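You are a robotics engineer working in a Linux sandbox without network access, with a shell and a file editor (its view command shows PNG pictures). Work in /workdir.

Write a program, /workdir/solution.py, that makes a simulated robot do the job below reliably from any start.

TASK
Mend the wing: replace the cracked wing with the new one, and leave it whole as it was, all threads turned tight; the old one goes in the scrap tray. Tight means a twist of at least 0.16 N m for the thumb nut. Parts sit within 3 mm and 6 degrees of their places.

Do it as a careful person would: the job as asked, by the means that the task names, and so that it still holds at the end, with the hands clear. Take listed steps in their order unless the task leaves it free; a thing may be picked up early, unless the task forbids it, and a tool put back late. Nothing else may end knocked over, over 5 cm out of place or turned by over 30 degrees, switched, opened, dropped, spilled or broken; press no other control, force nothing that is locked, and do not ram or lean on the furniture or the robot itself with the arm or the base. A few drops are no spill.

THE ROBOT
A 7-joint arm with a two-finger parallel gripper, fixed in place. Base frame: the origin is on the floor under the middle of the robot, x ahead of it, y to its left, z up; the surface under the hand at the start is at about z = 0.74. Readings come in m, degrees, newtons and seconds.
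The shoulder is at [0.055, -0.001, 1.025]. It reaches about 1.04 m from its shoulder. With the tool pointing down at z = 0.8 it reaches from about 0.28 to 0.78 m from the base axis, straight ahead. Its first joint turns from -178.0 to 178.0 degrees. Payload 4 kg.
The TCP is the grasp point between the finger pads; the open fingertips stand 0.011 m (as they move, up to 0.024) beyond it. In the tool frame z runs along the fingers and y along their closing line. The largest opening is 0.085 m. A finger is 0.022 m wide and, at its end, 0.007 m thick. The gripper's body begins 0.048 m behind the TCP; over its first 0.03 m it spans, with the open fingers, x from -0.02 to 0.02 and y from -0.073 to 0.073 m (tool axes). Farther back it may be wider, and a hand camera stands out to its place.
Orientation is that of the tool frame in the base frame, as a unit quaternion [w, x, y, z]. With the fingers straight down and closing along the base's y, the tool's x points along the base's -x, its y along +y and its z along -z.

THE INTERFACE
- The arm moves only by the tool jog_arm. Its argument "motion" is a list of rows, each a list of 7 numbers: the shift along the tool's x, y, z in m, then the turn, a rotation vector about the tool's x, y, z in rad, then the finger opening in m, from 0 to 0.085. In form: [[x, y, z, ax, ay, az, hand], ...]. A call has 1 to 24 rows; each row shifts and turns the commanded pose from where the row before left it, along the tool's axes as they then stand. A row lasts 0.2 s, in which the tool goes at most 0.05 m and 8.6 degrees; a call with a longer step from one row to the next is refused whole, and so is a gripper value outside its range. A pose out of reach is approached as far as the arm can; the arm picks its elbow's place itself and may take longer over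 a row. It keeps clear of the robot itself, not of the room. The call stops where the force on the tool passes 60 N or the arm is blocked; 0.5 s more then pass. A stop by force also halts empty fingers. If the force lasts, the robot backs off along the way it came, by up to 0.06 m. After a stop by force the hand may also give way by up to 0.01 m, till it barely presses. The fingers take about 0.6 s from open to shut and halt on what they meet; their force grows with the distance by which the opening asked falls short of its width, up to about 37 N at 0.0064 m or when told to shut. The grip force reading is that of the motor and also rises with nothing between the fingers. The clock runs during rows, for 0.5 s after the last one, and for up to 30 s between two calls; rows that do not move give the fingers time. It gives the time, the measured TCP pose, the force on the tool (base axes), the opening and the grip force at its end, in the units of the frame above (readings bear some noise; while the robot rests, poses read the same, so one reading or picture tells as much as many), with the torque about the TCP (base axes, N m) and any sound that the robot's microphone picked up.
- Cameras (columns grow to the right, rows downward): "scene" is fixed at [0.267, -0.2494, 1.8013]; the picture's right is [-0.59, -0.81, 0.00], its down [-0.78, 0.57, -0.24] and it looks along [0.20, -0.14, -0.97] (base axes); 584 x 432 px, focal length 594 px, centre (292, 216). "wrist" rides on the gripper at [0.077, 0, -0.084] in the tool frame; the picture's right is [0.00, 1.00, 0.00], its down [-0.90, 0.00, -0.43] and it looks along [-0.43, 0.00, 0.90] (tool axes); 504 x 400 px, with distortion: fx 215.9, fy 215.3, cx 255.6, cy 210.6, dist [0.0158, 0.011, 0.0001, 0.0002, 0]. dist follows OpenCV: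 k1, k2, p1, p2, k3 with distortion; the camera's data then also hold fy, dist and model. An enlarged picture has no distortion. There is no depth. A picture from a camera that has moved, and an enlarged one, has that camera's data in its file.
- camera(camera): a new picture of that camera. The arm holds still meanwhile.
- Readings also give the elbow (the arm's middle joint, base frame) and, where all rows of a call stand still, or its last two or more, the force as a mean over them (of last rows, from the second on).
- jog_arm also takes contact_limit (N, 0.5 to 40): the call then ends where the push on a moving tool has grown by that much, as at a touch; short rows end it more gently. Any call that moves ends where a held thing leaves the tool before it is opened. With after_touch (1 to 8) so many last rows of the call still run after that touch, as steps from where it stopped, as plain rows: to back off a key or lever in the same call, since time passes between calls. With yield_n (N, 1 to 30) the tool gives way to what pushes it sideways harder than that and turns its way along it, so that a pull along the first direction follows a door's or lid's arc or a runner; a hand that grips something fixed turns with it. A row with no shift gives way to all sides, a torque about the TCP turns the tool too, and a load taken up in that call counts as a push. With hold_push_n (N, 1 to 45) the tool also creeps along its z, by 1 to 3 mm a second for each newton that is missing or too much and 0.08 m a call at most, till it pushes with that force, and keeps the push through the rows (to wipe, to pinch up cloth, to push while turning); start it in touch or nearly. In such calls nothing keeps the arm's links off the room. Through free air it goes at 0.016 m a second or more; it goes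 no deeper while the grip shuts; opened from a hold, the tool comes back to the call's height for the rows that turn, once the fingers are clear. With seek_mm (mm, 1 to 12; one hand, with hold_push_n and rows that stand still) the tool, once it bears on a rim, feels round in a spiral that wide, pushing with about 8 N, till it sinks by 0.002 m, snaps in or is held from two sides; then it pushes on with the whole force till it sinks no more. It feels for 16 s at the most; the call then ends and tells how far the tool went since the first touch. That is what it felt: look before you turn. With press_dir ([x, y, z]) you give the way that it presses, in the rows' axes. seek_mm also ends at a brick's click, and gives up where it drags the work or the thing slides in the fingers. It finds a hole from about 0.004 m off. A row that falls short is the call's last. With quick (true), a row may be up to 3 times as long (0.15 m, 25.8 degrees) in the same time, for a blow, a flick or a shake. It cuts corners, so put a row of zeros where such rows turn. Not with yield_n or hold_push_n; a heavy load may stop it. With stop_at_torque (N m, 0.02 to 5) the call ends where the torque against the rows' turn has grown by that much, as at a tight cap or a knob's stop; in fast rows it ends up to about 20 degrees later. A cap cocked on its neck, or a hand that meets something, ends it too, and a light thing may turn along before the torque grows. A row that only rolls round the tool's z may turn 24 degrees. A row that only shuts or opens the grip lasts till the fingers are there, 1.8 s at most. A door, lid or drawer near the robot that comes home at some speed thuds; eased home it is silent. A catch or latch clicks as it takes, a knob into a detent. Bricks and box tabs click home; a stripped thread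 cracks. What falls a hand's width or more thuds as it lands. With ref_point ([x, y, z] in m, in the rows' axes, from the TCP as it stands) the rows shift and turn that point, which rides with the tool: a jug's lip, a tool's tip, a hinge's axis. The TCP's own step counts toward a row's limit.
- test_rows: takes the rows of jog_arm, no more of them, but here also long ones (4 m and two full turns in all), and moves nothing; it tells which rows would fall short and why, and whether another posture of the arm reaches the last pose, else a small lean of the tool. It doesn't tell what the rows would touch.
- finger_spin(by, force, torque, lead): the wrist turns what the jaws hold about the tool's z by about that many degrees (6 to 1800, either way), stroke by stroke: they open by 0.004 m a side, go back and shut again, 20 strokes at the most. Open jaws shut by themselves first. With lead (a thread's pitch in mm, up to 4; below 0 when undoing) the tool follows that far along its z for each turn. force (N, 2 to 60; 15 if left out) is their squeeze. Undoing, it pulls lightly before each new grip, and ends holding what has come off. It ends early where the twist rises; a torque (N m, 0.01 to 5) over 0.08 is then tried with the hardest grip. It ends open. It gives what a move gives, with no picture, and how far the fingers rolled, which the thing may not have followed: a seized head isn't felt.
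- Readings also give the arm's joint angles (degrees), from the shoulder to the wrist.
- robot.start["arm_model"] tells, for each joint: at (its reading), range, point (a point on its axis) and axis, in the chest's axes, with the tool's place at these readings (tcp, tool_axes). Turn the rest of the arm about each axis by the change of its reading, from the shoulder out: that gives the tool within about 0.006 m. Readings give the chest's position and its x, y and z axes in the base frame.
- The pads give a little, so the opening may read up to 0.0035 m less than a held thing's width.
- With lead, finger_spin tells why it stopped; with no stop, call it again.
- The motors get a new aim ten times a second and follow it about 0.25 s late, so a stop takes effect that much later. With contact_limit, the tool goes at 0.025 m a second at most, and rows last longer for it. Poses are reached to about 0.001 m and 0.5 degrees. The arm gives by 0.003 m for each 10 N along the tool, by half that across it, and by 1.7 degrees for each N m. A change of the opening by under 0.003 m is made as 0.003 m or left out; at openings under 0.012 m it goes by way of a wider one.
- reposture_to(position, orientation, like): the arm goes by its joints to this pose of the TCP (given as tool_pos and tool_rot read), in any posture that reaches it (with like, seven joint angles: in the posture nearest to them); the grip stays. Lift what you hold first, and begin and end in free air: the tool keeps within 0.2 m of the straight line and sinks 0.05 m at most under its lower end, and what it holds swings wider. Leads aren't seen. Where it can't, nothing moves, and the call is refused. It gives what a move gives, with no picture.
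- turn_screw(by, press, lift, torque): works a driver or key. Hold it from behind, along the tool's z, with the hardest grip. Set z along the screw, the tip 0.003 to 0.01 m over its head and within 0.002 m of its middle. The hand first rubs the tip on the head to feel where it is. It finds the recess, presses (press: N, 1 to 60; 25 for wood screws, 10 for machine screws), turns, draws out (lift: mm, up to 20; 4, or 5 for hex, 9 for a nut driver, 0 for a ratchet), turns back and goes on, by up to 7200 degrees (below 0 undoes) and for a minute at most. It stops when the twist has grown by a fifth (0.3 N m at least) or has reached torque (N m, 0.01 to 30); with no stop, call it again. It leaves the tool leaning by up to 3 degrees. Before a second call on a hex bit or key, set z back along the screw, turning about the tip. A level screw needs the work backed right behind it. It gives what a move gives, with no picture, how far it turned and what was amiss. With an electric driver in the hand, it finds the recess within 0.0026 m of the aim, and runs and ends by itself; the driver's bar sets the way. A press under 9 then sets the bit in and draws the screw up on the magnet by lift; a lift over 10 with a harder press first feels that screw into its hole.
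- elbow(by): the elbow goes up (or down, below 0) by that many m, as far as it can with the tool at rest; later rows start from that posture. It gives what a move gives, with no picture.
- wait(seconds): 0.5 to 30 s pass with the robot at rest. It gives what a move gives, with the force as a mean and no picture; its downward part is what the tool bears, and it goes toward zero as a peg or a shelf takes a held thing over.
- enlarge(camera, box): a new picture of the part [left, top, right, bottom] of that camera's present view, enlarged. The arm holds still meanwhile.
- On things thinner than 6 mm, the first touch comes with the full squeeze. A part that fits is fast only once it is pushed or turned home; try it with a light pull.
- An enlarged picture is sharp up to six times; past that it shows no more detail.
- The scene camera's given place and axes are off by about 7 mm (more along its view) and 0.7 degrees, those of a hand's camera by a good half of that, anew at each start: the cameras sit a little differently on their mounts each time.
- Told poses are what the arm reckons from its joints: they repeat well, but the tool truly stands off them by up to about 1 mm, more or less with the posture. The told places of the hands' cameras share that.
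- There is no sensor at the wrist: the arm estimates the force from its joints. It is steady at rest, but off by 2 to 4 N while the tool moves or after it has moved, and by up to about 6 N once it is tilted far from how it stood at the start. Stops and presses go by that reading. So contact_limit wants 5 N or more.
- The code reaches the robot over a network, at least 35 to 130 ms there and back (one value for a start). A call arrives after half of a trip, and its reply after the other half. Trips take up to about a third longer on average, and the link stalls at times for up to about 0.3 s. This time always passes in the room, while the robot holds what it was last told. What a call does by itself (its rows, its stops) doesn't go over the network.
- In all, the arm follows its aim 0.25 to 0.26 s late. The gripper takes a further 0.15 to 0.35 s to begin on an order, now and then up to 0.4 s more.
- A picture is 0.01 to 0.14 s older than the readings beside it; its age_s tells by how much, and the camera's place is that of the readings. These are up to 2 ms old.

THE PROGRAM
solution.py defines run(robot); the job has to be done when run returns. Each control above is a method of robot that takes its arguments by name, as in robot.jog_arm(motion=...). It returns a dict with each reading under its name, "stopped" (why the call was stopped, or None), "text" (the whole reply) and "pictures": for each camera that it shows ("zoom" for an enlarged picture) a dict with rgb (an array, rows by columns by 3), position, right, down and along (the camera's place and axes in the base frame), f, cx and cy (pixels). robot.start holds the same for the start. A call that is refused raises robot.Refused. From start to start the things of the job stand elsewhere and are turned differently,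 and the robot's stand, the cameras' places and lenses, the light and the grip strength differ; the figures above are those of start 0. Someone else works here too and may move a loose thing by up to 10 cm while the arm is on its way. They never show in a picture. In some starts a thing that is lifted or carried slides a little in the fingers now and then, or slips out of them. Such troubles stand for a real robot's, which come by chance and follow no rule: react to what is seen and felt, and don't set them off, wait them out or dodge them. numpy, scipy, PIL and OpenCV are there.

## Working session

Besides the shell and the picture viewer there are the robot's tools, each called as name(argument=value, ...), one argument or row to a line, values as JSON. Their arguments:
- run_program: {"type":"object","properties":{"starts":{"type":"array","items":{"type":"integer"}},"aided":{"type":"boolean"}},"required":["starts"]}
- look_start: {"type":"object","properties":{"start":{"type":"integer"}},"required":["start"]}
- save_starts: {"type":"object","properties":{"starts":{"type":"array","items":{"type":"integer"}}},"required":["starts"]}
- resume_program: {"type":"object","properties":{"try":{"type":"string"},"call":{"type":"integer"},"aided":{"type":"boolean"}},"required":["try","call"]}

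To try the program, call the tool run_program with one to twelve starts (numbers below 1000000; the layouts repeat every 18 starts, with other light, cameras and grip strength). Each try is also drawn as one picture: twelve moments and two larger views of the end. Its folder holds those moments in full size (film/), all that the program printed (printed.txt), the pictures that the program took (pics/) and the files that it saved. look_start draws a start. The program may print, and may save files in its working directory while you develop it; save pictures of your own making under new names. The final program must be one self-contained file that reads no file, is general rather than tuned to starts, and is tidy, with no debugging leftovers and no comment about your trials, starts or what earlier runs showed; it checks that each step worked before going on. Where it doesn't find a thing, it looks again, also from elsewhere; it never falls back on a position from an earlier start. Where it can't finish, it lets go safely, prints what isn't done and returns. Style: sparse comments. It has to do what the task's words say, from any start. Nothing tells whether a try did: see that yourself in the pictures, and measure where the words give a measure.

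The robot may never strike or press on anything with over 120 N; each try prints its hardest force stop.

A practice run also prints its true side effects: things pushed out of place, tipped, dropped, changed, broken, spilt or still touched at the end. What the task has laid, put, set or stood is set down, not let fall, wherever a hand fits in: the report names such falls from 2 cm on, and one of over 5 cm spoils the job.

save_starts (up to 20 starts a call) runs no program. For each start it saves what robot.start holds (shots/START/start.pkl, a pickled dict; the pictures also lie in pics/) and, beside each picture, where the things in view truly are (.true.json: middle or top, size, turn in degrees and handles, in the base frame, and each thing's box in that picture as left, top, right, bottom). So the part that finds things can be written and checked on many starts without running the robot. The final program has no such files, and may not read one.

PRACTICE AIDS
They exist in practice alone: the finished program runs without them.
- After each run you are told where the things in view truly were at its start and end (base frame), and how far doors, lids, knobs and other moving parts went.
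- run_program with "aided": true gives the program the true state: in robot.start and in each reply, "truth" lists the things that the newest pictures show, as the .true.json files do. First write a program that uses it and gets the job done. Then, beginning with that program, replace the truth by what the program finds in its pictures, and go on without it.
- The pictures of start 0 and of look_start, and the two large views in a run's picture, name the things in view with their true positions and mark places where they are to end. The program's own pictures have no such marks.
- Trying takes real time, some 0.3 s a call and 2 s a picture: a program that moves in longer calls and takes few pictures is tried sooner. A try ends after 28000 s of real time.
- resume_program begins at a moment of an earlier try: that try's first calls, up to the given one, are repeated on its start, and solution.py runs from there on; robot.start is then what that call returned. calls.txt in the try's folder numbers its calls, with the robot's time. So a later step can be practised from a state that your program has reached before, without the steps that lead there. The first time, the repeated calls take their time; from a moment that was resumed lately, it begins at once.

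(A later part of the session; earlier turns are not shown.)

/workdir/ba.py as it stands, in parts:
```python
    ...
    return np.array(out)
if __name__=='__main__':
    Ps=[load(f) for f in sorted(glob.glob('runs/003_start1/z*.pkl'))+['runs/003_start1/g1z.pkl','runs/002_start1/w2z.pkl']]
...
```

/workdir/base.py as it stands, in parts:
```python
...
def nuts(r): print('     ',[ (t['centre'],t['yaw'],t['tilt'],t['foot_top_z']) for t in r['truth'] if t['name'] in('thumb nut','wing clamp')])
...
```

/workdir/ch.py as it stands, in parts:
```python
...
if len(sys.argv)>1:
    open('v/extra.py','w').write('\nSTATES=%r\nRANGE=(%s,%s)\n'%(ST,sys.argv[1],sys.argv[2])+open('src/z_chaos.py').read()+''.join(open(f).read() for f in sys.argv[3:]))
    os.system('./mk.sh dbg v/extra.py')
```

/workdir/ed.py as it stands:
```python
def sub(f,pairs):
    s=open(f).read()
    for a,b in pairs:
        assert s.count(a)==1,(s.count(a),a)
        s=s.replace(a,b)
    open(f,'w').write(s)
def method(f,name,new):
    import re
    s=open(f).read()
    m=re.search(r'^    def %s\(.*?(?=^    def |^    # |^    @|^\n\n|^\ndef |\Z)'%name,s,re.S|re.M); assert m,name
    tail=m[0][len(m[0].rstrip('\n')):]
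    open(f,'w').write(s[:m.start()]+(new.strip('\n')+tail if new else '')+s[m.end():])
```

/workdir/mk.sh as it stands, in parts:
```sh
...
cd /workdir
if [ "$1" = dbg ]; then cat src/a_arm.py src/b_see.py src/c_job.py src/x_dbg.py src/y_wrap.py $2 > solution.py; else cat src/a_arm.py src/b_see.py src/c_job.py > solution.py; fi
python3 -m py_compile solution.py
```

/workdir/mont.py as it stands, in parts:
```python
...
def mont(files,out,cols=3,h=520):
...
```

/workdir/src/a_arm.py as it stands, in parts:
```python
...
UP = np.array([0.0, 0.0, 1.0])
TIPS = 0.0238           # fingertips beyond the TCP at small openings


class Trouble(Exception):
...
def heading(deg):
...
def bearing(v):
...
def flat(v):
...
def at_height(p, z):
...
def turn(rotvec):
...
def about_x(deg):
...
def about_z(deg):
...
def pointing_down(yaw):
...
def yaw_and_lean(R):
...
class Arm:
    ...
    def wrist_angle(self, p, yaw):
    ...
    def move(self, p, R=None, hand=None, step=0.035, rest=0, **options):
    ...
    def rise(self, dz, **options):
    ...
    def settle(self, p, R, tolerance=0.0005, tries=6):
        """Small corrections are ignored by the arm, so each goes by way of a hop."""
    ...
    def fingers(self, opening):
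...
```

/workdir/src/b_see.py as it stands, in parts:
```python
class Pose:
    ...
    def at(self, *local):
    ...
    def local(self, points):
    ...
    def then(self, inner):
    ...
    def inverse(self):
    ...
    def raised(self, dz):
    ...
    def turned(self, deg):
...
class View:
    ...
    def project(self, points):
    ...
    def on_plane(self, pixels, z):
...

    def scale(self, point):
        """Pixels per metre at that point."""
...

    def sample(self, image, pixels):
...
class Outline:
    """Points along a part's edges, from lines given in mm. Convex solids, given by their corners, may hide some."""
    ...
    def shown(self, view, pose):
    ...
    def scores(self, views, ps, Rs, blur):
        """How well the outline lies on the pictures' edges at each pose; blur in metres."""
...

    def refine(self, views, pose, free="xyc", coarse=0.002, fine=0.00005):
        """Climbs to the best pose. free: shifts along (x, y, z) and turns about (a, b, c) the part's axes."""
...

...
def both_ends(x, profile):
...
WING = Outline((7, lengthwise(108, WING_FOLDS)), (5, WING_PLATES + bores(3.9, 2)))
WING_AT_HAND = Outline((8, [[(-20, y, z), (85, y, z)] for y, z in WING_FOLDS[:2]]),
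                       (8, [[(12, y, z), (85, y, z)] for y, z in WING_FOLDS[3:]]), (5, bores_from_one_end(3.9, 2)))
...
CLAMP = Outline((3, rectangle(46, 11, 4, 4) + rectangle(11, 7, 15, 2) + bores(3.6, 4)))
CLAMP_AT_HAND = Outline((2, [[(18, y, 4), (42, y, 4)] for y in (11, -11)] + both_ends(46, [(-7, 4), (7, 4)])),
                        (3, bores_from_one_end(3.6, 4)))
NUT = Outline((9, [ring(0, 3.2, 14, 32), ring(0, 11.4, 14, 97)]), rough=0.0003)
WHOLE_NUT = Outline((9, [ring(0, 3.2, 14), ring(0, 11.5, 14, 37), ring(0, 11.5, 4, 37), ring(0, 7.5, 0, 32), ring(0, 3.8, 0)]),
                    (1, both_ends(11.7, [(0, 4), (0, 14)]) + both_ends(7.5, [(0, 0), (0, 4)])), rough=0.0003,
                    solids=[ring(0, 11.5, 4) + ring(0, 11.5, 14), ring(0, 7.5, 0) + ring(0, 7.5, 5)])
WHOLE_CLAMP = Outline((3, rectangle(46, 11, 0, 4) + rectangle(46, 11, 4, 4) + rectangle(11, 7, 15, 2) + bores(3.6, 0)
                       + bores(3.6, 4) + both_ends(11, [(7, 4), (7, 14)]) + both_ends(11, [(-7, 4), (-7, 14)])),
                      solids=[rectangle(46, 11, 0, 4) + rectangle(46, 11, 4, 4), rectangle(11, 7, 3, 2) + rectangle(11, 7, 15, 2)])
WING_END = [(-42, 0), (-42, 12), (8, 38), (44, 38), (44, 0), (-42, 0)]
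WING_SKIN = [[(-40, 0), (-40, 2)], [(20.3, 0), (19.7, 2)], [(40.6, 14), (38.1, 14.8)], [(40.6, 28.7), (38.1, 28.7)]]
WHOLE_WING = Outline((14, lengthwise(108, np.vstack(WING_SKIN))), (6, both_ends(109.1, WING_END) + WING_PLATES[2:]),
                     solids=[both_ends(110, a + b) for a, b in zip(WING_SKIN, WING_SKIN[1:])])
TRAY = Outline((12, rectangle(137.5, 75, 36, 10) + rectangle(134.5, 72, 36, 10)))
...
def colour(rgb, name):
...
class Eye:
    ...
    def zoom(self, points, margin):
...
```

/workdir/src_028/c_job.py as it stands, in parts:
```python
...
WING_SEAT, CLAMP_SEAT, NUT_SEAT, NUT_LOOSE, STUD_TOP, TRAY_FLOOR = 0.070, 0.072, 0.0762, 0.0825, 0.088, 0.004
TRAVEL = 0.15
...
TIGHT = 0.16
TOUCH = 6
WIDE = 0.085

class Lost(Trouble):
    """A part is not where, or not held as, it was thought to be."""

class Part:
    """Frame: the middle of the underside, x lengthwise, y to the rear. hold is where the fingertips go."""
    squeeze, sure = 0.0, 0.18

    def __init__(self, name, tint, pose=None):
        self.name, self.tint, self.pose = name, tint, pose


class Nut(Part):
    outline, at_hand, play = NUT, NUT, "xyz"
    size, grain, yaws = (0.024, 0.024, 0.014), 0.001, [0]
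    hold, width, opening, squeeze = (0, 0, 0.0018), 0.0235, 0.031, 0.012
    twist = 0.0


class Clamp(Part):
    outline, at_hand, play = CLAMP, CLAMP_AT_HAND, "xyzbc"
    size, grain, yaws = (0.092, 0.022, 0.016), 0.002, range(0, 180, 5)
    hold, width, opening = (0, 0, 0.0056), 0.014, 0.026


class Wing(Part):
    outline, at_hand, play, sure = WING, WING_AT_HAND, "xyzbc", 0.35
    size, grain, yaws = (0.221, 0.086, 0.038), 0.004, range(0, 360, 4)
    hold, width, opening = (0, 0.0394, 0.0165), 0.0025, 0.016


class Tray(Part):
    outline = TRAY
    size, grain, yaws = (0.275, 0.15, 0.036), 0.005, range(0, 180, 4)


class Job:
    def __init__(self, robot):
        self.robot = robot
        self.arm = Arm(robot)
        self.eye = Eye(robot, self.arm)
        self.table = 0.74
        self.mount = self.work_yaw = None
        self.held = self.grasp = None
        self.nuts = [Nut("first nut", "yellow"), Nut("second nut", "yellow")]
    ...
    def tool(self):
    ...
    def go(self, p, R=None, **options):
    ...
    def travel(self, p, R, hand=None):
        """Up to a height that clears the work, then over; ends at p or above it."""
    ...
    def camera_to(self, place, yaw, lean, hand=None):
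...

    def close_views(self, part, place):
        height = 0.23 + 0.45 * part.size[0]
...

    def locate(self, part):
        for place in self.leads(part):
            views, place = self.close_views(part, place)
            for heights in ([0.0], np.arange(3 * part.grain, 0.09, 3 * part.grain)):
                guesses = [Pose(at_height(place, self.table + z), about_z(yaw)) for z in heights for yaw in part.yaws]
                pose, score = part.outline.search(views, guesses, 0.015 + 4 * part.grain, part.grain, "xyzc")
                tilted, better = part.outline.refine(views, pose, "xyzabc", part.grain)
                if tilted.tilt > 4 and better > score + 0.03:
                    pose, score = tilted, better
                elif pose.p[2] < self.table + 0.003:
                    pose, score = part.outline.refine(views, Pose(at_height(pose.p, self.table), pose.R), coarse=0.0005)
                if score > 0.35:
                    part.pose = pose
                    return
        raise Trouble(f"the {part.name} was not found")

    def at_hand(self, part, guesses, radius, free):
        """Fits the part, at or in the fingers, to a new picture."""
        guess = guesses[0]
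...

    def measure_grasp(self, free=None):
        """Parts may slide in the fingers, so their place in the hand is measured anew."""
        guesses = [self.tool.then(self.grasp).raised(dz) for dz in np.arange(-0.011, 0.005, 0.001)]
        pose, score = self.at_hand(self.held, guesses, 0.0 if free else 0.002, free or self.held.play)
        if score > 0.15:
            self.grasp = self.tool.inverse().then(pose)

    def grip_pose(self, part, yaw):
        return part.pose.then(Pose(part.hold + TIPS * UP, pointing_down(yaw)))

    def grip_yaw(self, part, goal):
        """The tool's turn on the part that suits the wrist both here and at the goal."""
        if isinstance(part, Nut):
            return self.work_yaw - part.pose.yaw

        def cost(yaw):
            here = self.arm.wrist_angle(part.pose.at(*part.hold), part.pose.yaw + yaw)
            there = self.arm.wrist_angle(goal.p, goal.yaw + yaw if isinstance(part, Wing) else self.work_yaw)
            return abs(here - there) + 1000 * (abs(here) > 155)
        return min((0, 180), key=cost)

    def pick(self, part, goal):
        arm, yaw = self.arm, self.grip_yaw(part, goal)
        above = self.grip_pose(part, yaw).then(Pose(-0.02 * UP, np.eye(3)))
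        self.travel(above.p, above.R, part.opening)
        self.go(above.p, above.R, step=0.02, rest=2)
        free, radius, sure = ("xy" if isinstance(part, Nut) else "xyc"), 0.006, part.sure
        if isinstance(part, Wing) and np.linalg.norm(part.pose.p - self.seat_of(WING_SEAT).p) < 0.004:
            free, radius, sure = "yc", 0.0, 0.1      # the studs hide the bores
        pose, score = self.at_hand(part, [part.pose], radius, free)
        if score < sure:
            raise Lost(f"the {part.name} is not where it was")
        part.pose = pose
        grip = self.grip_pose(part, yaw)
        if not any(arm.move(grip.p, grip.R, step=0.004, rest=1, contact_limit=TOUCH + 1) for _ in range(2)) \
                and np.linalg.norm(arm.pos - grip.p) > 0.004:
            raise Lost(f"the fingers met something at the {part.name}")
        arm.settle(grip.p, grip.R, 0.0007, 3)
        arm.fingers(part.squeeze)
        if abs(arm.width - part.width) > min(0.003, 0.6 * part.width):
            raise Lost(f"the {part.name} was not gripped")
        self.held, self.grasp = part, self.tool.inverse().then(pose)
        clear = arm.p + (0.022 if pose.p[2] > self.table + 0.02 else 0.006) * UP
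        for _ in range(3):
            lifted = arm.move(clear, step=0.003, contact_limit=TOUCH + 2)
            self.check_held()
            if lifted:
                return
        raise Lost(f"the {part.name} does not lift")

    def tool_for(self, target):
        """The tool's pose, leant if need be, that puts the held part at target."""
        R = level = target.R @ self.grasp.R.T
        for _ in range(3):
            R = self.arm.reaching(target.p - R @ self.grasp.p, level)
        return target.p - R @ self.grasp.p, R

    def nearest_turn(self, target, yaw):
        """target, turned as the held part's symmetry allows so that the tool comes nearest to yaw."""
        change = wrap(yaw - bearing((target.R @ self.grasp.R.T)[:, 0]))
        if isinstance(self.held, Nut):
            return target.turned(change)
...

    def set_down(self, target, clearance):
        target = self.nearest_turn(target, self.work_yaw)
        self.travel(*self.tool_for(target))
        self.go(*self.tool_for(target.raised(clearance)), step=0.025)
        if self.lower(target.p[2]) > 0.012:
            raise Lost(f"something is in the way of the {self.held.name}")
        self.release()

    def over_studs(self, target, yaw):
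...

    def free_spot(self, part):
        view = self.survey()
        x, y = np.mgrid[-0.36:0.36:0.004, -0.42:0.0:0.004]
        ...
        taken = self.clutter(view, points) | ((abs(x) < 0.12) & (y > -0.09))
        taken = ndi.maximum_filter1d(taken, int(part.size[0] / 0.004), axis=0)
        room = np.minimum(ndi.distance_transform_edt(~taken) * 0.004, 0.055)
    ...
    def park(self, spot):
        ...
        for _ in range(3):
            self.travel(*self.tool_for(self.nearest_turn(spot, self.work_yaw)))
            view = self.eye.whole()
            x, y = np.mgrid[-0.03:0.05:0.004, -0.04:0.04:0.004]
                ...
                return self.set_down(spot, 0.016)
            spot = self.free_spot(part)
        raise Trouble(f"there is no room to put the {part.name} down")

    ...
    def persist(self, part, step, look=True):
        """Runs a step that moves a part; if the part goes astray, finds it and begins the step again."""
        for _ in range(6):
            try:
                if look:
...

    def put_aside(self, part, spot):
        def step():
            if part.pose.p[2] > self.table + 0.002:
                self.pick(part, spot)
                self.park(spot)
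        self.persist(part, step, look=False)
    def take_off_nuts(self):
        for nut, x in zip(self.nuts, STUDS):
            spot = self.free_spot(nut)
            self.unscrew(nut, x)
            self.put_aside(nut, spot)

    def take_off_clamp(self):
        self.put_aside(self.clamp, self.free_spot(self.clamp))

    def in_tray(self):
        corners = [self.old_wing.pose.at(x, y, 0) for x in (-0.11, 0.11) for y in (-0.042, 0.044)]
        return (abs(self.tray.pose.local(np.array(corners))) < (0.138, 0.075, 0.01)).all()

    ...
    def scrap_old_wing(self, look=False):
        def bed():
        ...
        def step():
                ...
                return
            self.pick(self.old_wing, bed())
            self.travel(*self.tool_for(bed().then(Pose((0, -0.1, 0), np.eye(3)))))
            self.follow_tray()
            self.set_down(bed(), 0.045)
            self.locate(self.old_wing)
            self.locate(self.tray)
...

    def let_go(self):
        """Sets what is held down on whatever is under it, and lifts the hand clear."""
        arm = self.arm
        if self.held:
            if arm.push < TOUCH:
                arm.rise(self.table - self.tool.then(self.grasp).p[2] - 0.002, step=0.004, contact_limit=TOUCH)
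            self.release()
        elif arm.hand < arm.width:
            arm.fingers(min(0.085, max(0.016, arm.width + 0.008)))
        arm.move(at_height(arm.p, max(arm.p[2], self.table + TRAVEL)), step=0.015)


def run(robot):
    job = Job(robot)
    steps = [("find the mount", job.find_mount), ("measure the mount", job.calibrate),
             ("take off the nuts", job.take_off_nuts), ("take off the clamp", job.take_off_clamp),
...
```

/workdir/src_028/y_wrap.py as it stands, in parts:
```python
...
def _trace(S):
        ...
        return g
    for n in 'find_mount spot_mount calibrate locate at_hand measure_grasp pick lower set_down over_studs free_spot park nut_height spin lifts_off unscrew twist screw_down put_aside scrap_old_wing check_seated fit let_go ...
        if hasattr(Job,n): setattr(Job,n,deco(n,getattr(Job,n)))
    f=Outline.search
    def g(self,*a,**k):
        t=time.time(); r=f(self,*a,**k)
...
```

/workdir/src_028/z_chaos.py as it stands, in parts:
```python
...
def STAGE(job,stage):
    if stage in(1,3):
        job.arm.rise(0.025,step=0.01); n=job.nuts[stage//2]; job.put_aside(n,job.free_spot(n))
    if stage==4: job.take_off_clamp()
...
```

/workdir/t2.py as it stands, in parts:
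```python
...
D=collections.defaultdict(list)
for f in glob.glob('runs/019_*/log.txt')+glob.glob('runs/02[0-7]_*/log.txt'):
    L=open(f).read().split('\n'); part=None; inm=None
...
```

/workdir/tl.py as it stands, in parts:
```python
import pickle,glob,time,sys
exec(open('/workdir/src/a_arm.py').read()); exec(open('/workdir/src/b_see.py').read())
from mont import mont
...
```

View /workdir/v/a.png

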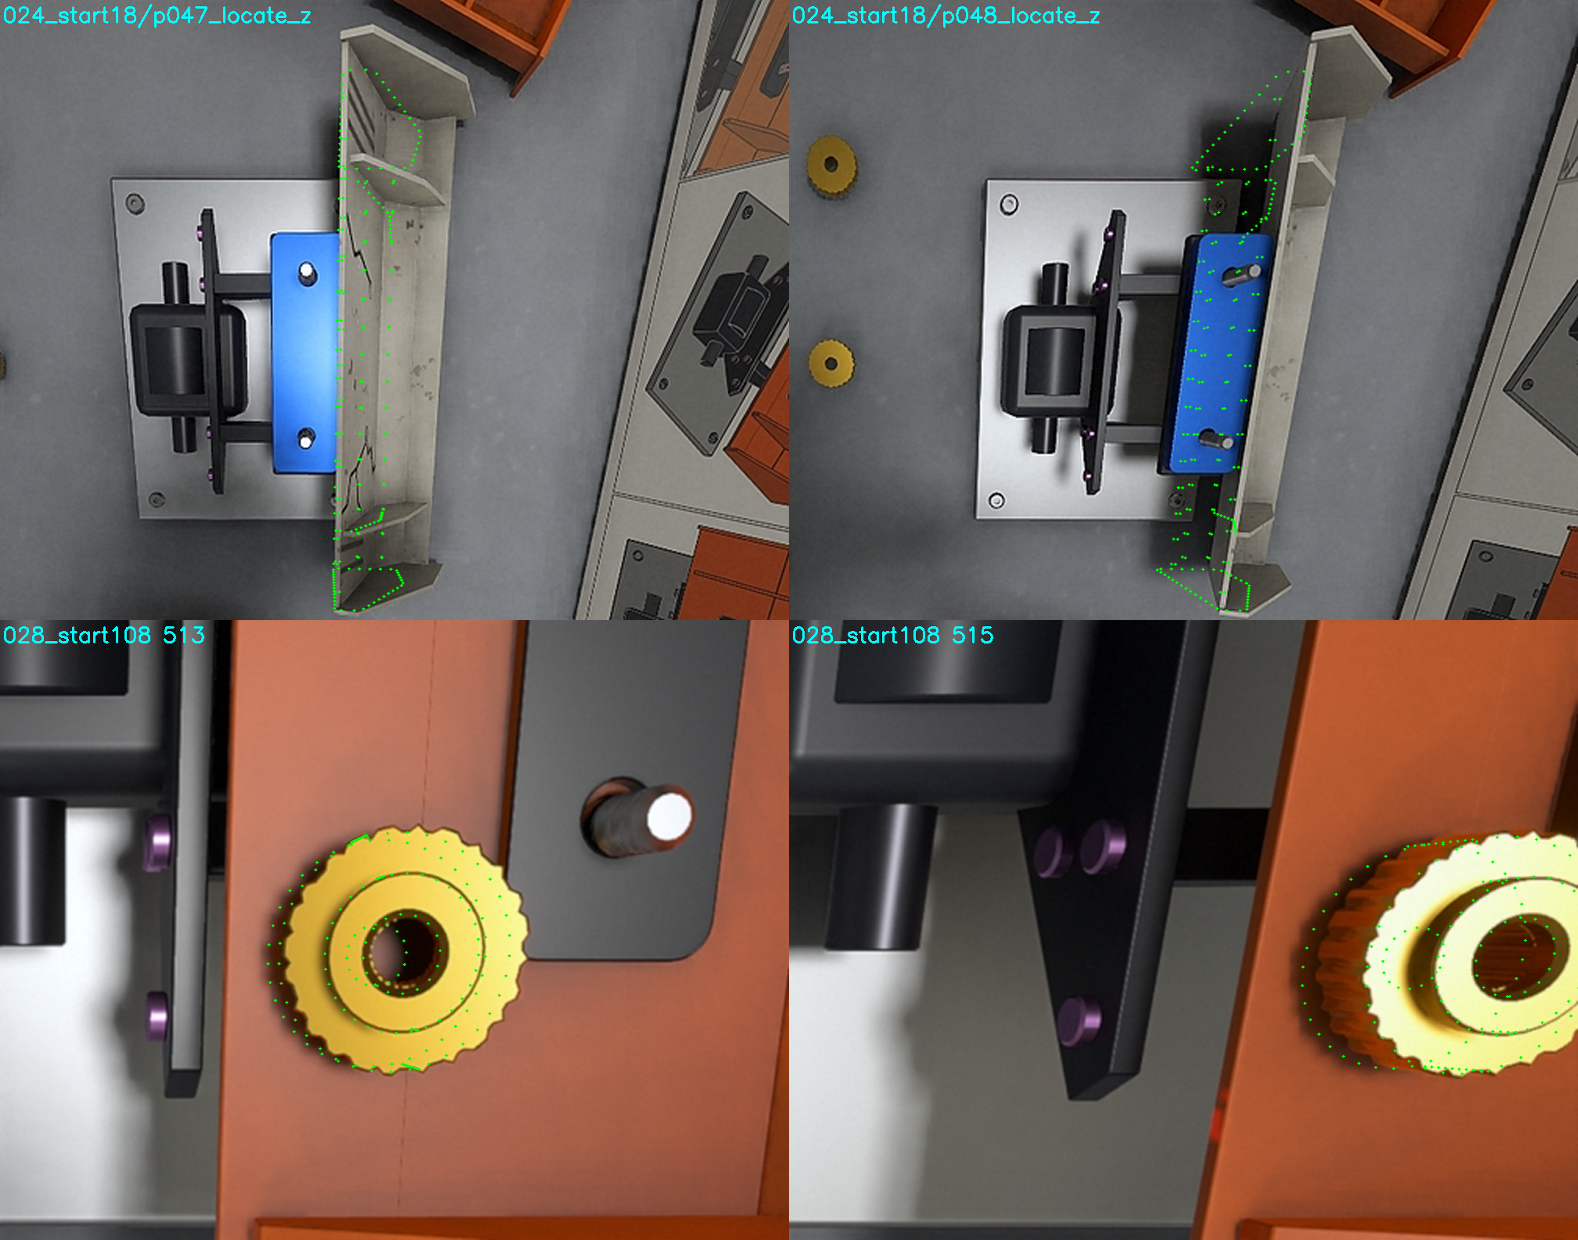

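```bash
cd /workdir && cat > t4.py <<'E'
exec(open('t3.py').read().split('p=fit(')[0])
R=about_z(-135)@about_x(-69); p=Pose(c-R@[0,0,.019],R)
q,s=WHOLE_WING.refine(vs,p,'xyzabc'); print(q.at(0,0,.019),q.roll,s)
p=fit(WHOLE_WING,vs,[c+UP*d for d in(-.018,-.006,0.006)],range(0,360,15),range(0,360,4),np.array([0,0,.019]),0.02,0.004)
import copy
for v in vs:
    O=copy.copy(WHOLE_WING); O.points=O.points[O.shown(v,q)]; ims.append(draw(v,[(O,q)],3))
mont(ims,'v/a.png',2,760)
E
python3 t4.py
```

```text
{'name': 'cracked wing', 'centre': [0.544, -0.404, 0.787], 'size': [0.221, 0.086, 0.038], 'yaw': -135.0, 'tilt': 69, 'foot_top_z': [0.74, 0.834]}
[ 0.5449 -0.404   0.7876] -68.55343392110734 0.5455809614217018
0 -> [ 0.5504 -0.4094  0.7973] y46 r9 t10 s0.27 sh0.65 m-0.019 2.5s
15 -> [ 0.5427 -0.4035  0.7887] y45 r30 t30 s0.42 sh0.70 m0.084 2.6s
30 -> [ 0.5427 -0.4035  0.7887] y45 r30 t30 s0.42 sh0.70 m0.084 2.0s
45 -> [ 0.5488 -0.4068  0.7906] y44 r41 t41 s0.32 sh0.63 m0.012 2.5s
60 -> [ 0.5277 -0.3858  0.7619] y46 r68 t68 s0.30 sh0.62 m0.003 2.5s
75 -> [ 0.5222 -0.3798  0.7764] y-135 r75 t75 s0.30 sh0.67 m-0.001 2.2s
90 -> [ 0.529  -0.4062  0.778 ] y46 r89 t89 s0.35 sh0.50 m0.023 2.1s
105 -> [ 0.5338 -0.4004  0.7681] y-146 r106 t106 s0.24 sh0.54 m-0.033 2.4s
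120 -> [ 0.5423 -0.4012  0.7856] y-136 r118 t118 s0.32 sh0.51 m0.011 1.8s
135 -> [ 0.5409 -0.4008  0.7817] y-135 r134 t134 s0.34 sh0.52 m0.020 2.1s
150 -> [ 0.5421 -0.4019  0.7825] y-134 r137 t137 s0.35 sh0.52 m0.027 1.8s
165 -> [ 0.5283 -0.386   0.7971] y-135 r151 t151 s0.29 sh0.47 m-0.004 2.3s
180 -> [ 0.5409 -0.3994  0.7865] y45 r-152 t152 s0.37 sh0.47 m0.032 2.4s
195 -> [ 0.5408 -0.3993  0.7866] y45 r-151 t151 s0.37 sh0.47 m0.032 1.9s
210 -> [ 0.5401 -0.3943  0.7836] y45 r-145 t145 s0.34 sh0.52 m0.023 2.1s
225 -> [ 0.5339 -0.3978  0.783 ] y45 r-142 t142 s0.35 sh0.53 m0.025 2.1s
240 -> [ 0.5214 -0.3812  0.7705] y45 r-112 t112 s0.36 sh0.70 m0.045 2.7s
255 -> [ 0.5333 -0.4004  0.7675] y-135 r-88 t88 s0.37 sh0.68 m0.046 3.6s
270 -> [ 0.5333 -0.4001  0.7685] y-135 r-88 t88 s0.37 sh0.68 m0.045 3.0s
285 -> [ 0.5449 -0.404   0.7876] y-135 r-69 t69 s0.55 sh0.76 m0.187 2.6s
300 -> [ 0.5449 -0.404   0.7876] y-135 r-69 t69 s0.55 sh0.76 m0.188 2.6s
315 -> [ 0.5542 -0.4313  0.7941] y46 r-38 t38 s0.28 sh0.75 m-0.013 2.8s
330 -> [ 0.5533 -0.4328  0.7936] y46 r-37 t37 s0.28 sh0.76 m-0.018 2.7s
345 -> [ 0.5569 -0.4219  0.8036] y43 r-24 t24 s0.25 sh0.73 m-0.034 3.1s
```

View /workdir/v/a.png

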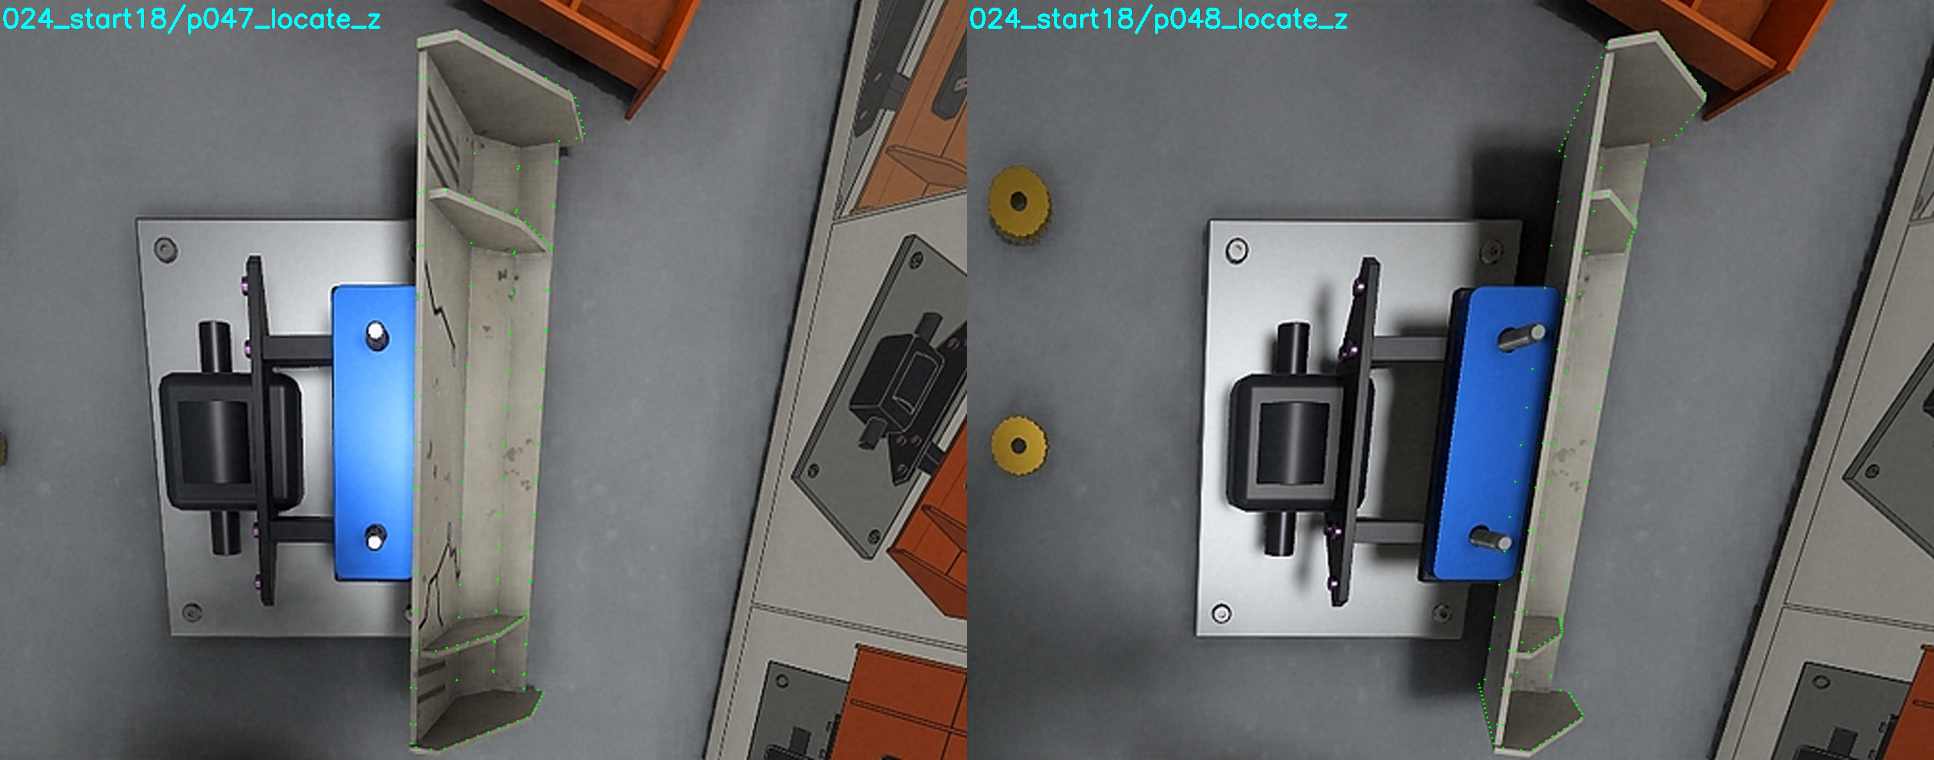

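```bash
cd /workdir && cat > e2.py <<'E'
from ed import *
B,C='src/b_see.py','src/c_job.py'
sub(B,[("(44, 38), (44, 0), (-42, 0)]","(44, 38), (44, 14), (20, 0), (-42, 0)]"),
('''    def scale(self, point):''','''    def in_line(self, point, z):
        """The point at height z on the line of sight through this one."""
        return self.on_plane(self.project(point), z)

    def scale(self, point):'''),
('''    def refine(self, views, pose,''','''    def merit(self, views, pose):
        """What the edges in sight score over a chance match."""
        score = self.scores(views, pose.p[None], pose.R[None], 0)[0]
        return (score - 0.3) * np.mean([self.shown(view, pose) for view in views])

    def refine(self, views, pose,''')])
s=open(C).read()
a,b=s.index('class Part:'),s.index('class Job:')
s=s[:a]+'''class Part:
    """Frame: the middle of the underside, x lengthwise, y to the rear.

    The usual grip closes along y with the fingertips at hold. A part that lies badly is pinched along x instead,
    with the fingertips bite deep beyond pinch, from any roll within open_side."""
    squeeze, sure, snags, rolls = 0.0, 0.18, 0, ()

    def __init__(self, name, tint):
        self.name, self.tint, self.pose = name, tint, None

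    def resting(self, spot, R):
        """The pose, turned by R, in which the part lies on that spot."""
        return Pose(spot + (abs(R[2]) @ self.size * UP - self.size[2] * R[:, 2]) / 2, R)

    @property
    def lies_badly(self):
        return self.pose.tilt > 35 or self.snags % 3 == 2


class Nut(Part):
    outline, at_hand, whole, play = NUT, NUT, WHOLE_NUT, "xyz"
    size, grain, yaws, rolls = (0.024, 0.024, 0.014), 0.001, [0], [90]
    hold, width, opening, squeeze = (0, 0, 0.0018), 0.0235, 0.031, 0.012
    pinch, bite, pinch_width, open_side = (0, 0, 0.009), 0.004, 0.0235, (-180, 180)
    twist = 0.0

    @property
    def lies_badly(self):
        return self.pose.tilt > 35


class Clamp(Part):
    outline, at_hand, whole, play = CLAMP, CLAMP_AT_HAND, WHOLE_CLAMP, "xyzbc"
    size, grain, yaws, rolls = (0.092, 0.022, 0.016), 0.002, range(0, 180, 5), [90, 109]
    hold, width, opening = (0, 0, 0.0056), 0.014, 0.026
    pinch, bite, pinch_width, open_side = (0, 0, 0.017), 0.011, 0.022, (-90, 90)


class Wing(Part):
    outline, at_hand, whole, play, sure = WING, WING_AT_HAND, WHOLE_WING, "xyzbc", 0.35
    size, grain, yaws, rolls = (0.221, 0.086, 0.038), 0.004, range(0, 360, 4), range(-120, 106, 15)
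    hold, width, opening = (0, 0.0394, 0.0165), 0.0025, 0.016
    pinch, bite, pinch_width, open_side = (0.1091, 0, 0.019), 0.004, 0.0025, (-85, 45)


class Tray(Part):
    outline = TRAY
    size, grain, yaws = (0.275, 0.15, 0.036), 0.005, range(0, 180, 4)


'''+s[b:]
open(C,'w').write(s)
method(C,'close_views','''
    def by_mount(self, place):
        return (abs(self.mount.local(place)[:2]) < (0.16, 0.11)).all()

    def close_views(self, part, place):
        height, margin = 0.23 + 0.45 * part.size[0], 0.03 + 0.55 * part.size[0]
        x, y, _ = self.mount.local(place)
        self.camera_to(self.mount.at(x, min(y - 0.15 * height, 0.0), height), self.work_yaw, 8)
        view = self.eye.whole()
        place = view.in_line(place, self.table + part.size[2] / 2)
        place = next((p for p in self.sightings(part, view) if flat(p - place) < 0.02 + 0.3 * part.size[0]), place)
        span = [place, view.in_line(place, self.table + STUD_TOP)] if self.by_mount(place) else place
        views = [self.eye.zoom(span, margin)]
        self.camera_to(self.mount.at(x, y + (0.3 if y < -0.12 else -0.55) * height, height), self.work_yaw, 8)
        return views + [self.eye.zoom(span, margin)], place

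    def way_up(self, views, pose):
        """A nut's two ends look much alike."""
        over, _ = WHOLE_NUT.refine(views, pose.then(Pose(0.016 * UP, about_x(180))), "xyzab", 0.001)
        return max((pose, over), key=lambda fit: WHOLE_NUT.merit(views, fit))

    def fits(self, part, views, place):
        """Poses that the part may have on the line of sight to place, each with its merit; ordinary ones first."""
        def search(outline, Rs, heights, free):
            guesses = [part.resting(at_height(views[0].in_line(place, z + abs(R[2]) @ part.size / 2), z), R)
                       for R in Rs for z in self.table + np.array(heights)]
            return outline.search(views, guesses, 0.015 + 4 * part.grain, part.grain, free)

        for heights in ([0.0], np.arange(3 * part.grain, 0.09, 3 * part.grain)):
            pose, score = search(part.outline, map(about_z, part.yaws), heights, "xyzc")
            tilted, better = part.outline.refine(views, pose, "xyzabc", part.grain)
            if 4 < tilted.tilt < 35 and better > score + 0.03:
                pose = tilted
            elif abs(pose.p[2] - self.table) < 0.003:
                pose, _ = part.outline.refine(views, Pose(at_height(pose.p, self.table), pose.R), coarse=0.0005)
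            if isinstance(part, Nut):
                pose = self.way_up(views, pose)
            yield pose, (part.outline if pose.tilt < 35 else part.whole).merit(views, pose)
        for roll in part.rolls:
            Rs = [about_z(yaw) @ about_x(roll) for yaw in range(0, 360, 6)]
            pose, _ = search(part.whole, Rs, [0.0, CLAMP_SEAT] if self.by_mount(place) else [0.0], "xyzabc")
            yield pose, part.whole.merit(views, pose)

    def is_it(self, part, pose, view):
        """Rules out the other nut and the other wing, which have the same shape."""
        if isinstance(part, Wing):
            skin = view.project(np.array([[pose.at(x, y, 0.002) for x in (-0.09, 0, 0.09) for y in (-0.025, 0.015)]]))
            if (view.sample(colour(view.rgb, "orange").astype(np.float32), skin).mean() > 0.3) != (part.tint == "orange"):
                return False
        others = [nut for nut in self.nuts if part in self.nuts and nut is not part]
        return pose.p[2] > self.table - 0.004 and all(np.linalg.norm(pose.p - nut.pose.p) > 0.012 for nut in others)
''')
method(C,'locate','''
    def locate(self, part):
        best, found, tried = 0.06, None, []
        for lead in self.leads(part):
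            if any(flat(lead - place) < 0.012 for place in tried[1:]):
                continue
            views, place = self.close_views(part, lead)
            tried.append(place)
            for pose, merit in self.fits(part, views, place):
                if merit > best and self.is_it(part, pose, views[0]):
                    best, found = merit, pose
                if best > 0.15:
                    part.pose = found
                    return
        if not found:
            raise Trouble(f"the {part.name} was not found")
        part.pose = found
''')
method(C,'measure_grasp','''
    def measure_grasp(self, free=None):
        """Parts may slide in the fingers, so their place in the hand is measured anew."""
        guesses = [self.tool.then(self.grasp).raised(dz) for dz in np.arange(-0.011, 0.005, 0.001)]
        pose, score = self.at_hand(self.held, guesses, 0.0 if free else 0.002, free or self.held.play)
        if score > 0.15:
            self.grasp = self.tool.inverse().then(pose)
        elif not free:
            raise Lost(f"the {self.held.name} has shifted in the hand")
''')
method(C,'grip_yaw','''
    def grip_yaw(self, part, goal):
        """The tool's turn on the part that suits the wrist both here and at the goal."""
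        def cost(yaw):
            here = self.arm.wrist_angle(part.pose.at(*part.hold), part.pose.yaw + yaw)
            there = self.arm.wrist_angle(goal.p, goal.yaw + yaw if isinstance(part, Wing) else self.work_yaw)
            return abs(here - there) + 1000 * (abs(here) > WRIST)
        first = self.work_yaw - part.pose.yaw + (0, 90, 45, 135)[part.snags % 4] if isinstance(part, Nut) else 0
        return min((first, first + 180), key=cost)

    def hover(self, grip, opening):
        above = grip.then(Pose(-0.02 * UP, np.eye(3)))
        self.travel(above.p, above.R, opening)
        self.go(above.p, above.R, step=0.01, rest=2, contact_limit=BUMP)

    def take(self, part, grip, width):
        """Goes in to the grip, shuts the fingers and lifts the part off what it lies on."""
        arm = self.arm
        if any(arm.move(grip.p, grip.R, step=0.004, rest=1, contact_limit=TOUCH + 1) for _ in range(2)):
            arm.settle(grip.p, grip.R, 0.0007, 3)
        elif np.linalg.norm(arm.pos - grip.p) < 0.004:
            arm.rise(0.002)
        else:
            raise Lost(f"the fingers met something at the {part.name}")
        arm.fingers(part.squeeze)
        if abs(arm.width - width) > min(0.003, 0.6 * width):
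            raise Lost(f"the {part.name} was not gripped")
        self.held, self.grasp = part, self.tool.inverse().then(part.pose)
        clear = arm.p + (0.022 if part.pose.p[2] > self.table + 0.02 else 0.006) * UP
        for _ in range(3):
            lifted = arm.move(clear, step=0.003, contact_limit=TOUCH + 2)
            self.check_held()
            if lifted:
                part.snags = 0
                return
        self.release()
        raise Lost(f"the {part.name} does not lift")
''')
method(C,'pick','''
    def pick(self, part, goal):
        yaw = self.grip_yaw(part, goal)
        part.snags += 1
        self.hover(self.grip_pose(part, yaw), part.opening)
        free, radius, sure = ("xy" if isinstance(part, Nut) else "xyc"), 0.006, part.sure
        if isinstance(part, Wing) and np.linalg.norm(part.pose.p - self.seat_of(WING_SEAT).p) < 0.004:
            free, radius, sure = "yc", 0.0, 0.1      # the studs hide the bores
        pose, score = self.at_hand(part, [part.pose], radius, free)
        if score < sure:
            raise Lost(f"the {part.name} is not where it was")
        part.pose = pose
        self.take(part, self.grip_pose(part, yaw), part.width)

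    def pinch(self, part):
        """Takes a part that lies badly; returns the lean of the hand, camera up, that would set it upright."""
        if isinstance(part, Nut):
            across = np.cross(UP, part.pose.R[:, 2]) if part.pose.tilt < 160 else heading(self.work_yaw + 90 * (part.snags + 1))
            part.pose = part.pose.turned(bearing(across @ part.pose.R))
        pose, part.snags = part.pose, part.snags + 1
        head_start = 25 * np.sign(pose.roll) * (abs(pose.roll) > 120 and not self.by_mount(pose.p))
        roll = np.clip(pose.roll - head_start, *part.open_side)
        ends = sorted((pose.at(*np.multiply(part.pinch, (side, 1, 1))) for side in (1, -1)),
                      key=lambda end: flat(end - self.arm.shoulder))
        point, R = ends[part.snags // 2 % 2], pose.R @ about_x(-roll) @ pointing_down(-90 if roll > 0 else 90)
        lean = abs(roll)
        if abs(self.arm.wrist_angle(point, yaw_and_lean(R)[0])) > WRIST:
            R, lean = R @ about_z(180), 0
        floor = pose.p[2] - part.resting(np.zeros(3), pose.R).p[2]
        bite = min(part.bite, (point[2] - floor - 0.001 - FINGER / 2 * abs(R[2, 0])) / -R[2, 2])
        grip = Pose(point + (bite - TIPS) * R[:, 2], R)
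        self.hover(grip, max(part.opening, part.pinch_width + 0.008))
        self.take(part, grip, part.pinch_width)
        return lean

    def shift(self, spot, yaw, lean):
        """Sets the pinched part down on spot with the hand turned and leant like this."""
        target = self.held.resting(spot, pointing_down(yaw) @ turn([0, np.radians(lean), 0]) @ self.grasp.R)
        self.go(at_height(self.arm.p, self.table + 0.2), step=0.01)
        self.travel(*self.tool_for(target.raised(0.14)))
        self.set_down(target, 0.016)

    def set_right(self, part):
        """Brings a part that lies badly to a free place and, a quarter turn at a time, onto its underside."""
        for _ in range(4):
            if not part.lies_badly:
                return
            spot = self.free_spot(part, 0.1, part.size[0] - 0.02)
            lean = self.pinch(part)
            self.shift(spot.p, self.work_yaw, min(lean, 55) if lean < 165 else 0)
            self.locate(part)
        raise Lost(f"the {part.name} does not lie upright")
''')
method(C,'set_down','''
    def set_down(self, target, clearance):
        self.travel(*self.tool_for(target))
        self.go(*self.tool_for(target.raised(clearance)), step=0.01, contact_limit=BUMP)
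        if self.lower(target.p[2]) > 0.012:
            raise Lost(f"something is in the way of the {self.held.name}")
        self.release()
''')
sub(C,[("TOUCH = 6\n","TOUCH, BUMP = 6, 15\nWRIST = 155\n"),
("    def free_spot(self, part):\n","    def free_spot(self, part, length, depth=0.004):\n"),
("ndi.maximum_filter1d(taken, int(part.size[0] / 0.004), axis=0)","ndi.maximum_filter(taken | (y < -0.36), (round(length / 0.004), round(depth / 0.004)))"),
("""            self.travel(*self.tool_for(self.nearest_turn(spot, self.work_yaw)))
""","""            spot = self.nearest_turn(spot, self.work_yaw)
            self.travel(*self.tool_for(spot))
"""),
("            spot = self.free_spot(part)\n","            spot = self.free_spot(part, part.size[0])\n"),
("        for _ in range(6):\n            try:","        for _ in range(9):\n            try:"),
("""            spot = self.free_spot(nut)
            self.unscrew(nut, x)
            self.put_aside(nut, spot)""","""            self.unscrew(nut, x)
            self.put_aside(nut)"""),
("self.put_aside(self.clamp, self.free_spot(self.clamp))","self.put_aside(self.clamp)"),
("""        corners = [self.old_wing.pose.at(x, y, 0) for x in (-0.11, 0.11) for y in (-0.042, 0.044)]
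        return (abs(self.tray.pose.local(np.array(corners))) < (0.138, 0.075, 0.01)).all()""",
"""        wing = self.tray.pose.inverse().then(self.old_wing.pose)
        ends = wing.p + np.array(both_ends(110, WING_END)) / 1000 @ wing.R.T
        return (abs(ends[..., :2]) < (0.138, 0.075)).all() and ends[..., 2].min(1).max() < 0.01"""),
("""            self.pick(self.old_wing, bed())
            self.travel(*self.tool_for(bed().then(Pose((0, -0.1, 0), np.eye(3)))))
            self.follow_tray()
            self.set_down(bed(), 0.045)
""","""            if self.old_wing.lies_badly:
                self.pinch(self.old_wing)
                self.shift(bed().p, bed().yaw + 90, 0)
            else:
                self.pick(self.old_wing, bed())
                self.travel(*self.tool_for(bed().then(Pose((0, -0.1, 0), np.eye(3)))))
                self.follow_tray()
                self.set_down(bed(), 0.045)
"""),
("""        def step():
            self.pick(part, seat)
""","""        def step():
            self.set_right(part)
            self.pick(part, seat)
"""),
("""        def step():
            if flat(nut.pose.p""","""        def step():
            self.set_right(nut)
            if flat(nut.pose.p""")])
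method(C,'put_aside','''
    def put_aside(self, part):
        def step():
            self.set_right(part)
            spot = self.free_spot(part, part.size[0])
            self.pick(part, spot)
            self.park(spot)
        self.persist(part, step, look=False)
''')
method(C,'let_go','''
    def let_go(self):
        """Sets what is held down, back on the table if it came from there, and lifts the hand clear."""
        arm = self.arm
        if self.held and self.held.pose.p[2] < self.table + 0.002 and self.by_mount(arm.p):
            with contextlib.suppress(Trouble):
                self.set_down(self.held.pose, 0.016)
        if self.held:
            if arm.push < BUMP:
                arm.rise(self.table - self.tool.then(self.grasp).p[2] - 0.002, step=0.004, contact_limit=TOUCH)
            self.release()
        elif arm.hand < arm.width:
            arm.fingers(min(WIDE, max(0.016, arm.width + 0.008)))
        arm.move(at_height(arm.p, max(arm.p[2], self.table + TRAVEL)), step=0.015)
''')
sub('src/a_arm.py',[("import copy\n","import contextlib\nimport copy\n"),("at small openings\n","at small openings\nFINGER = 0.022\n")])
sub('src/y_wrap.py',[("survey right roll_over final_check","survey pinch shift set_right take"),
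("    f=Outline.search\n","""    f0=Job.fits
    def fits(self,*a):
        for p,m in f0(self,*a):
            print('   fit',_fmt(p),'r%.0f merit %.3f'%(p.roll,m),self.is_it(a[0],p,a[1][0]),file=S.log,flush=True); yield p,m
    Job.fits=fits
    f=Outline.search
""")])
sub('src/z_chaos.py',[("job.arm.rise(0.025,step=0.01); n=job.nuts[stage//2]; job.put_aside(n,job.free_spot(n))","job.put_aside(job.nuts[stage//2])")])
E
python3 e2.py && ./mk.sh && tail -30 src/c_job.py | head -16
cat > t5.py <<'E'
# offline: replay every locate of run 019 through the new fits
exec(open('tl.py').read()); exec(open('src/c_job.py').read())
import re,collections
from multiprocessing import Pool
def mkjob(run):
    st=state(run); J=Job.__new__(Job); J.table=st['table']; J.mount=Pose(st['poses'][0][0],np.array(st['poses'][0][1])); J.work_yaw=st['work_yaw']
    J.nuts=[]; return J,np.array(st['fix'])
def one(r):
    run=r[5:]; J,fix=mkjob(run); out=[]; pics=[]; name=None
    for l in open(r+'/log.txt'):
        if l.startswith('>  locate'): name=l.split('(')[1].split(')')[0]; pics=[]
        if 'PIC' in l and l.strip().endswith('locate_z'): pics.append(l.split()[-1])
        if l.startswith('<  locate'):
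            p=np.array(eval(re.search(r'P\((\[.*?\])',l)[1])); vs=[lv(r+'/'+f+'.pkl',fix) for f in pics[-2:]]
            part={'nut':Nut,'clamp':Clamp,'wing':Wing,'tray':Tray}[name.split()[-1]](name,'orange' if 'new' in name else 'x')
            for i,(pose,m) in enumerate(J.fits(part,vs,p+part.size[2]/2*UP)):
                if m>0.15: break
            ex=None
            if 'nut' in name:
                over,_=WHOLE_NUT.refine(vs,pose.then(Pose(0.016*UP,about_x(180))),'xyzab',0.001); ex=WHOLE_NUT.merit(vs,pose)-WHOLE_NUT.merit(vs,over)
            if 'wing' in name:
                v=vs[0]; ex=v.sample(colour(v.rgb,'orange').astype(np.float32),v.project(np.array([[pose.at(x,y,.002) for x in(-.09,0,.09) for y in(-.025,.015)]]))).mean()
            out.append((name.replace('first ','').replace('second ',''),run,i,m,np.linalg.norm(pose.p-p)*1000,pose.tilt,J.is_it(part,pose,vs[0]),ex or 0))
    return out
if __name__=='__main__':
    D=collections.defaultdict(list)
    for o in Pool(6).map(one,sorted(glob.glob('runs/'+sys.argv[1]))):
        for x in o: D[x[0]].append(x[2:])
    for k,v in D.items(): v=np.array(v,float); print(k,len(v),'min',v.min(0).round(2),'max',v.max(0).round(2))
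E
time python3 t5.py '019_*'
```

```text
        """Sets what is held down, back on the table if it came from there, and lifts the hand clear."""
        arm = self.arm
        if self.held and self.held.pose.p[2] < self.table + 0.002 and self.by_mount(arm.p):
            with contextlib.suppress(Trouble):
                self.set_down(self.held.pose, 0.016)
        if self.held:
            if arm.push < BUMP:
                arm.rise(self.table - self.tool.then(self.grasp).p[2] - 0.002, step=0.004, contact_limit=TOUCH)
            self.release()
        elif arm.hand < arm.width:
            arm.fingers(min(WIDE, max(0.016, arm.width + 0.008)))
        arm.move(at_height(arm.p, max(arm.p[2], self.table + TRAVEL)), step=0.015)


def run(robot):
    job = Job(robot)
scrap tray 37 min [0.   0.43 0.06 0.   1.   0.  ] max [0.   0.5  0.91 0.   1.   0.  ]
cracked wing 25 min [0.   0.29 0.13 0.   1.   0.  ] max [1.   0.4  2.55 0.   1.   0.  ]
new wing 14 min [0.   0.37 0.08 0.   1.   0.95] max [0.   0.47 0.89 0.   1.   1.  ]
clamp 13 min [0.  0.3 0.2 0.  1.  0. ] max [0.   0.39 2.94 0.   1.   0.  ]
nut 25 min [0.   0.2  0.11 0.   1.   0.04] max [0.   0.29 0.78 0.   1.   0.11]
real	1m35.764s
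user	2m57.735s
sys	0m5.107s
```

```bash
cd /workdir && cat > e3.py <<'E'
from ed import *
sub('src/c_job.py',[("""        if isinstance(part, Nut):
            across = np.cross(UP, part.pose.R[:, 2]) if part.pose.tilt < 160 else heading(self.work_yaw + 90 * (part.snags + 1))
            part.pose = part.pose.turned(bearing(across @ part.pose.R))
        pose, part.snags = part.pose, part.snags + 1
""","""        pose, attempt = part.pose, part.snags
        part.snags += 1
        if isinstance(part, Nut):
            across = np.cross(UP, pose.R[:, 2]) if pose.tilt < 160 else heading(self.work_yaw + 90 + 90 * attempt)
            pose = part.pose = pose.turned(bearing(across @ pose.R))
"""),("ends[part.snags // 2 % 2]","ends[attempt % 2]")])
E
python3 e3.py; cat > v/flip.py <<'E'

def STAGE(job,stage):
    S=job.robot; n=job.nuts[0]
    def tr(): print('  ->',n.pose.p.round(3),round(n.pose.tilt),[(t['centre'],t['tilt']) for t in S.get('thumb nut') if flat(np.array(t['centre'])-n.pose.p)<0.03])
    job.locate(n)
    for i in range(2):
        n.pose=n.pose.then(Pose(0.014*UP,about_x(180)))
        spot=job.free_spot(n,0.1); lean=job.pinch(n); job.shift(spot.p,job.work_yaw,min(lean,55)); job.locate(n); tr()
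    job.persist(n,lambda: job.set_right(n),look=False); tr()
E
python3 ch.py; python3 ch.py 900 1000 v/flip.py
```

```text
019_start18 0:23 1:93 2:108 3:193 4:208 5:226 6:268 7:304 8:333 9:464
019_start19 0:26 1:104 2:120 3:191 4:206 5:226 6:282 7:316 8:345 9:459
019_start20 0:22 1:108 2:123 3:197 4:212 5:229 6:267 7:299 8:329 9:444
019_start21 0:28 1:97 2:113 3:196 4:211 5:229 6:269 7:306 8:335 9:434
019_start22 0:24 1:100 2:117 3:186 4:203 5:221 6:257 7:290 8:320 9:429
019_start23 0:24 1:102 2:117 3:192 4:207 5:224 6:260 7:313 8:342 9:487
019_start24 0:22 1:99 2:114 3:195 4:210 5:228 6:265 7:297 8:324 9:421
019_start27 0:26 1:105 2:121 3:201 4:216 5:234 6:269 7:315 8:342 9:450
019_start28 0:26 1:92 2:108 3:186 4:202 5:220 6:258 7:294 8:333 9:436
019_start30 0:27 1:100 2:117 3:203 4:219 5:237 6:276 7:313 8:346 9:458
019_start31 0:26 1:112 2:127 3:197 4:212 5:231 6:267 7:302 8:329 9:456
019_start35 0:23 1:97 2:112 3:196 4:211 5:230 6:263 7:312 8:340 9:445
```

resume_program(
  try="019_start18",
  call=333,
  aided=true,
)

```text
start 18: the program ran to its end; ended at 984 s after 160 calls; force stops 0; side effects: none; picture: runs/035_start18/film.png
truly, at the start (base frame, m): new wing middle [0.668, -0.238, 0.759], turned 111.0 degrees; wing clamp middle [0.513, -0.371, 0.82], turned -135.0 degrees; thumb nut middle [0.535, -0.349, 0.823], turned -135.0 degrees; thumb nut middle [0.49, -0.394, 0.823], turned -135.0 degrees; cracked wing middle [0.513, -0.372, 0.829], turned -135.0 degrees; scrap top [0.229, -0.52, 0.744], turned -152.0 degrees; scrap tray middle [0.229, -0.52, 0.758], turned -152.0 degrees
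truly, at the end (base frame, m): new wing middle [0.514, -0.371, 0.829], turned -135.0 degrees; wing clamp middle [0.513, -0.371, 0.82], turned -135.0 degrees; thumb nut middle [0.456, -0.19, 0.747], turned -90.0 degrees; thumb nut middle [0.347, -0.278, 0.747], turned -113.0 degrees; cracked wing middle [0.228, -0.523, 0.763], turned -152.0 degrees; scrap top [0.229, -0.52, 0.744], turned -152.0 degrees
  -> [ 0.571 -0.135  0.75 ] 92 [([0.566, -0.14, 0.752], 90)]
  -> [ 0.348 -0.271  0.754] 177 [([0.347, -0.271, 0.747], 180)]
Trying again: the first nut slipped out of the fingers.
  -> [ 0.348 -0.278  0.74 ] 0 [([0.347, -0.278, 0.747], 0)]
OK stage 8
[[([-0.088, -0.168, 0.007], 45, 0), ([0.051, -0.183, 0.007], 22, 0)]]
```

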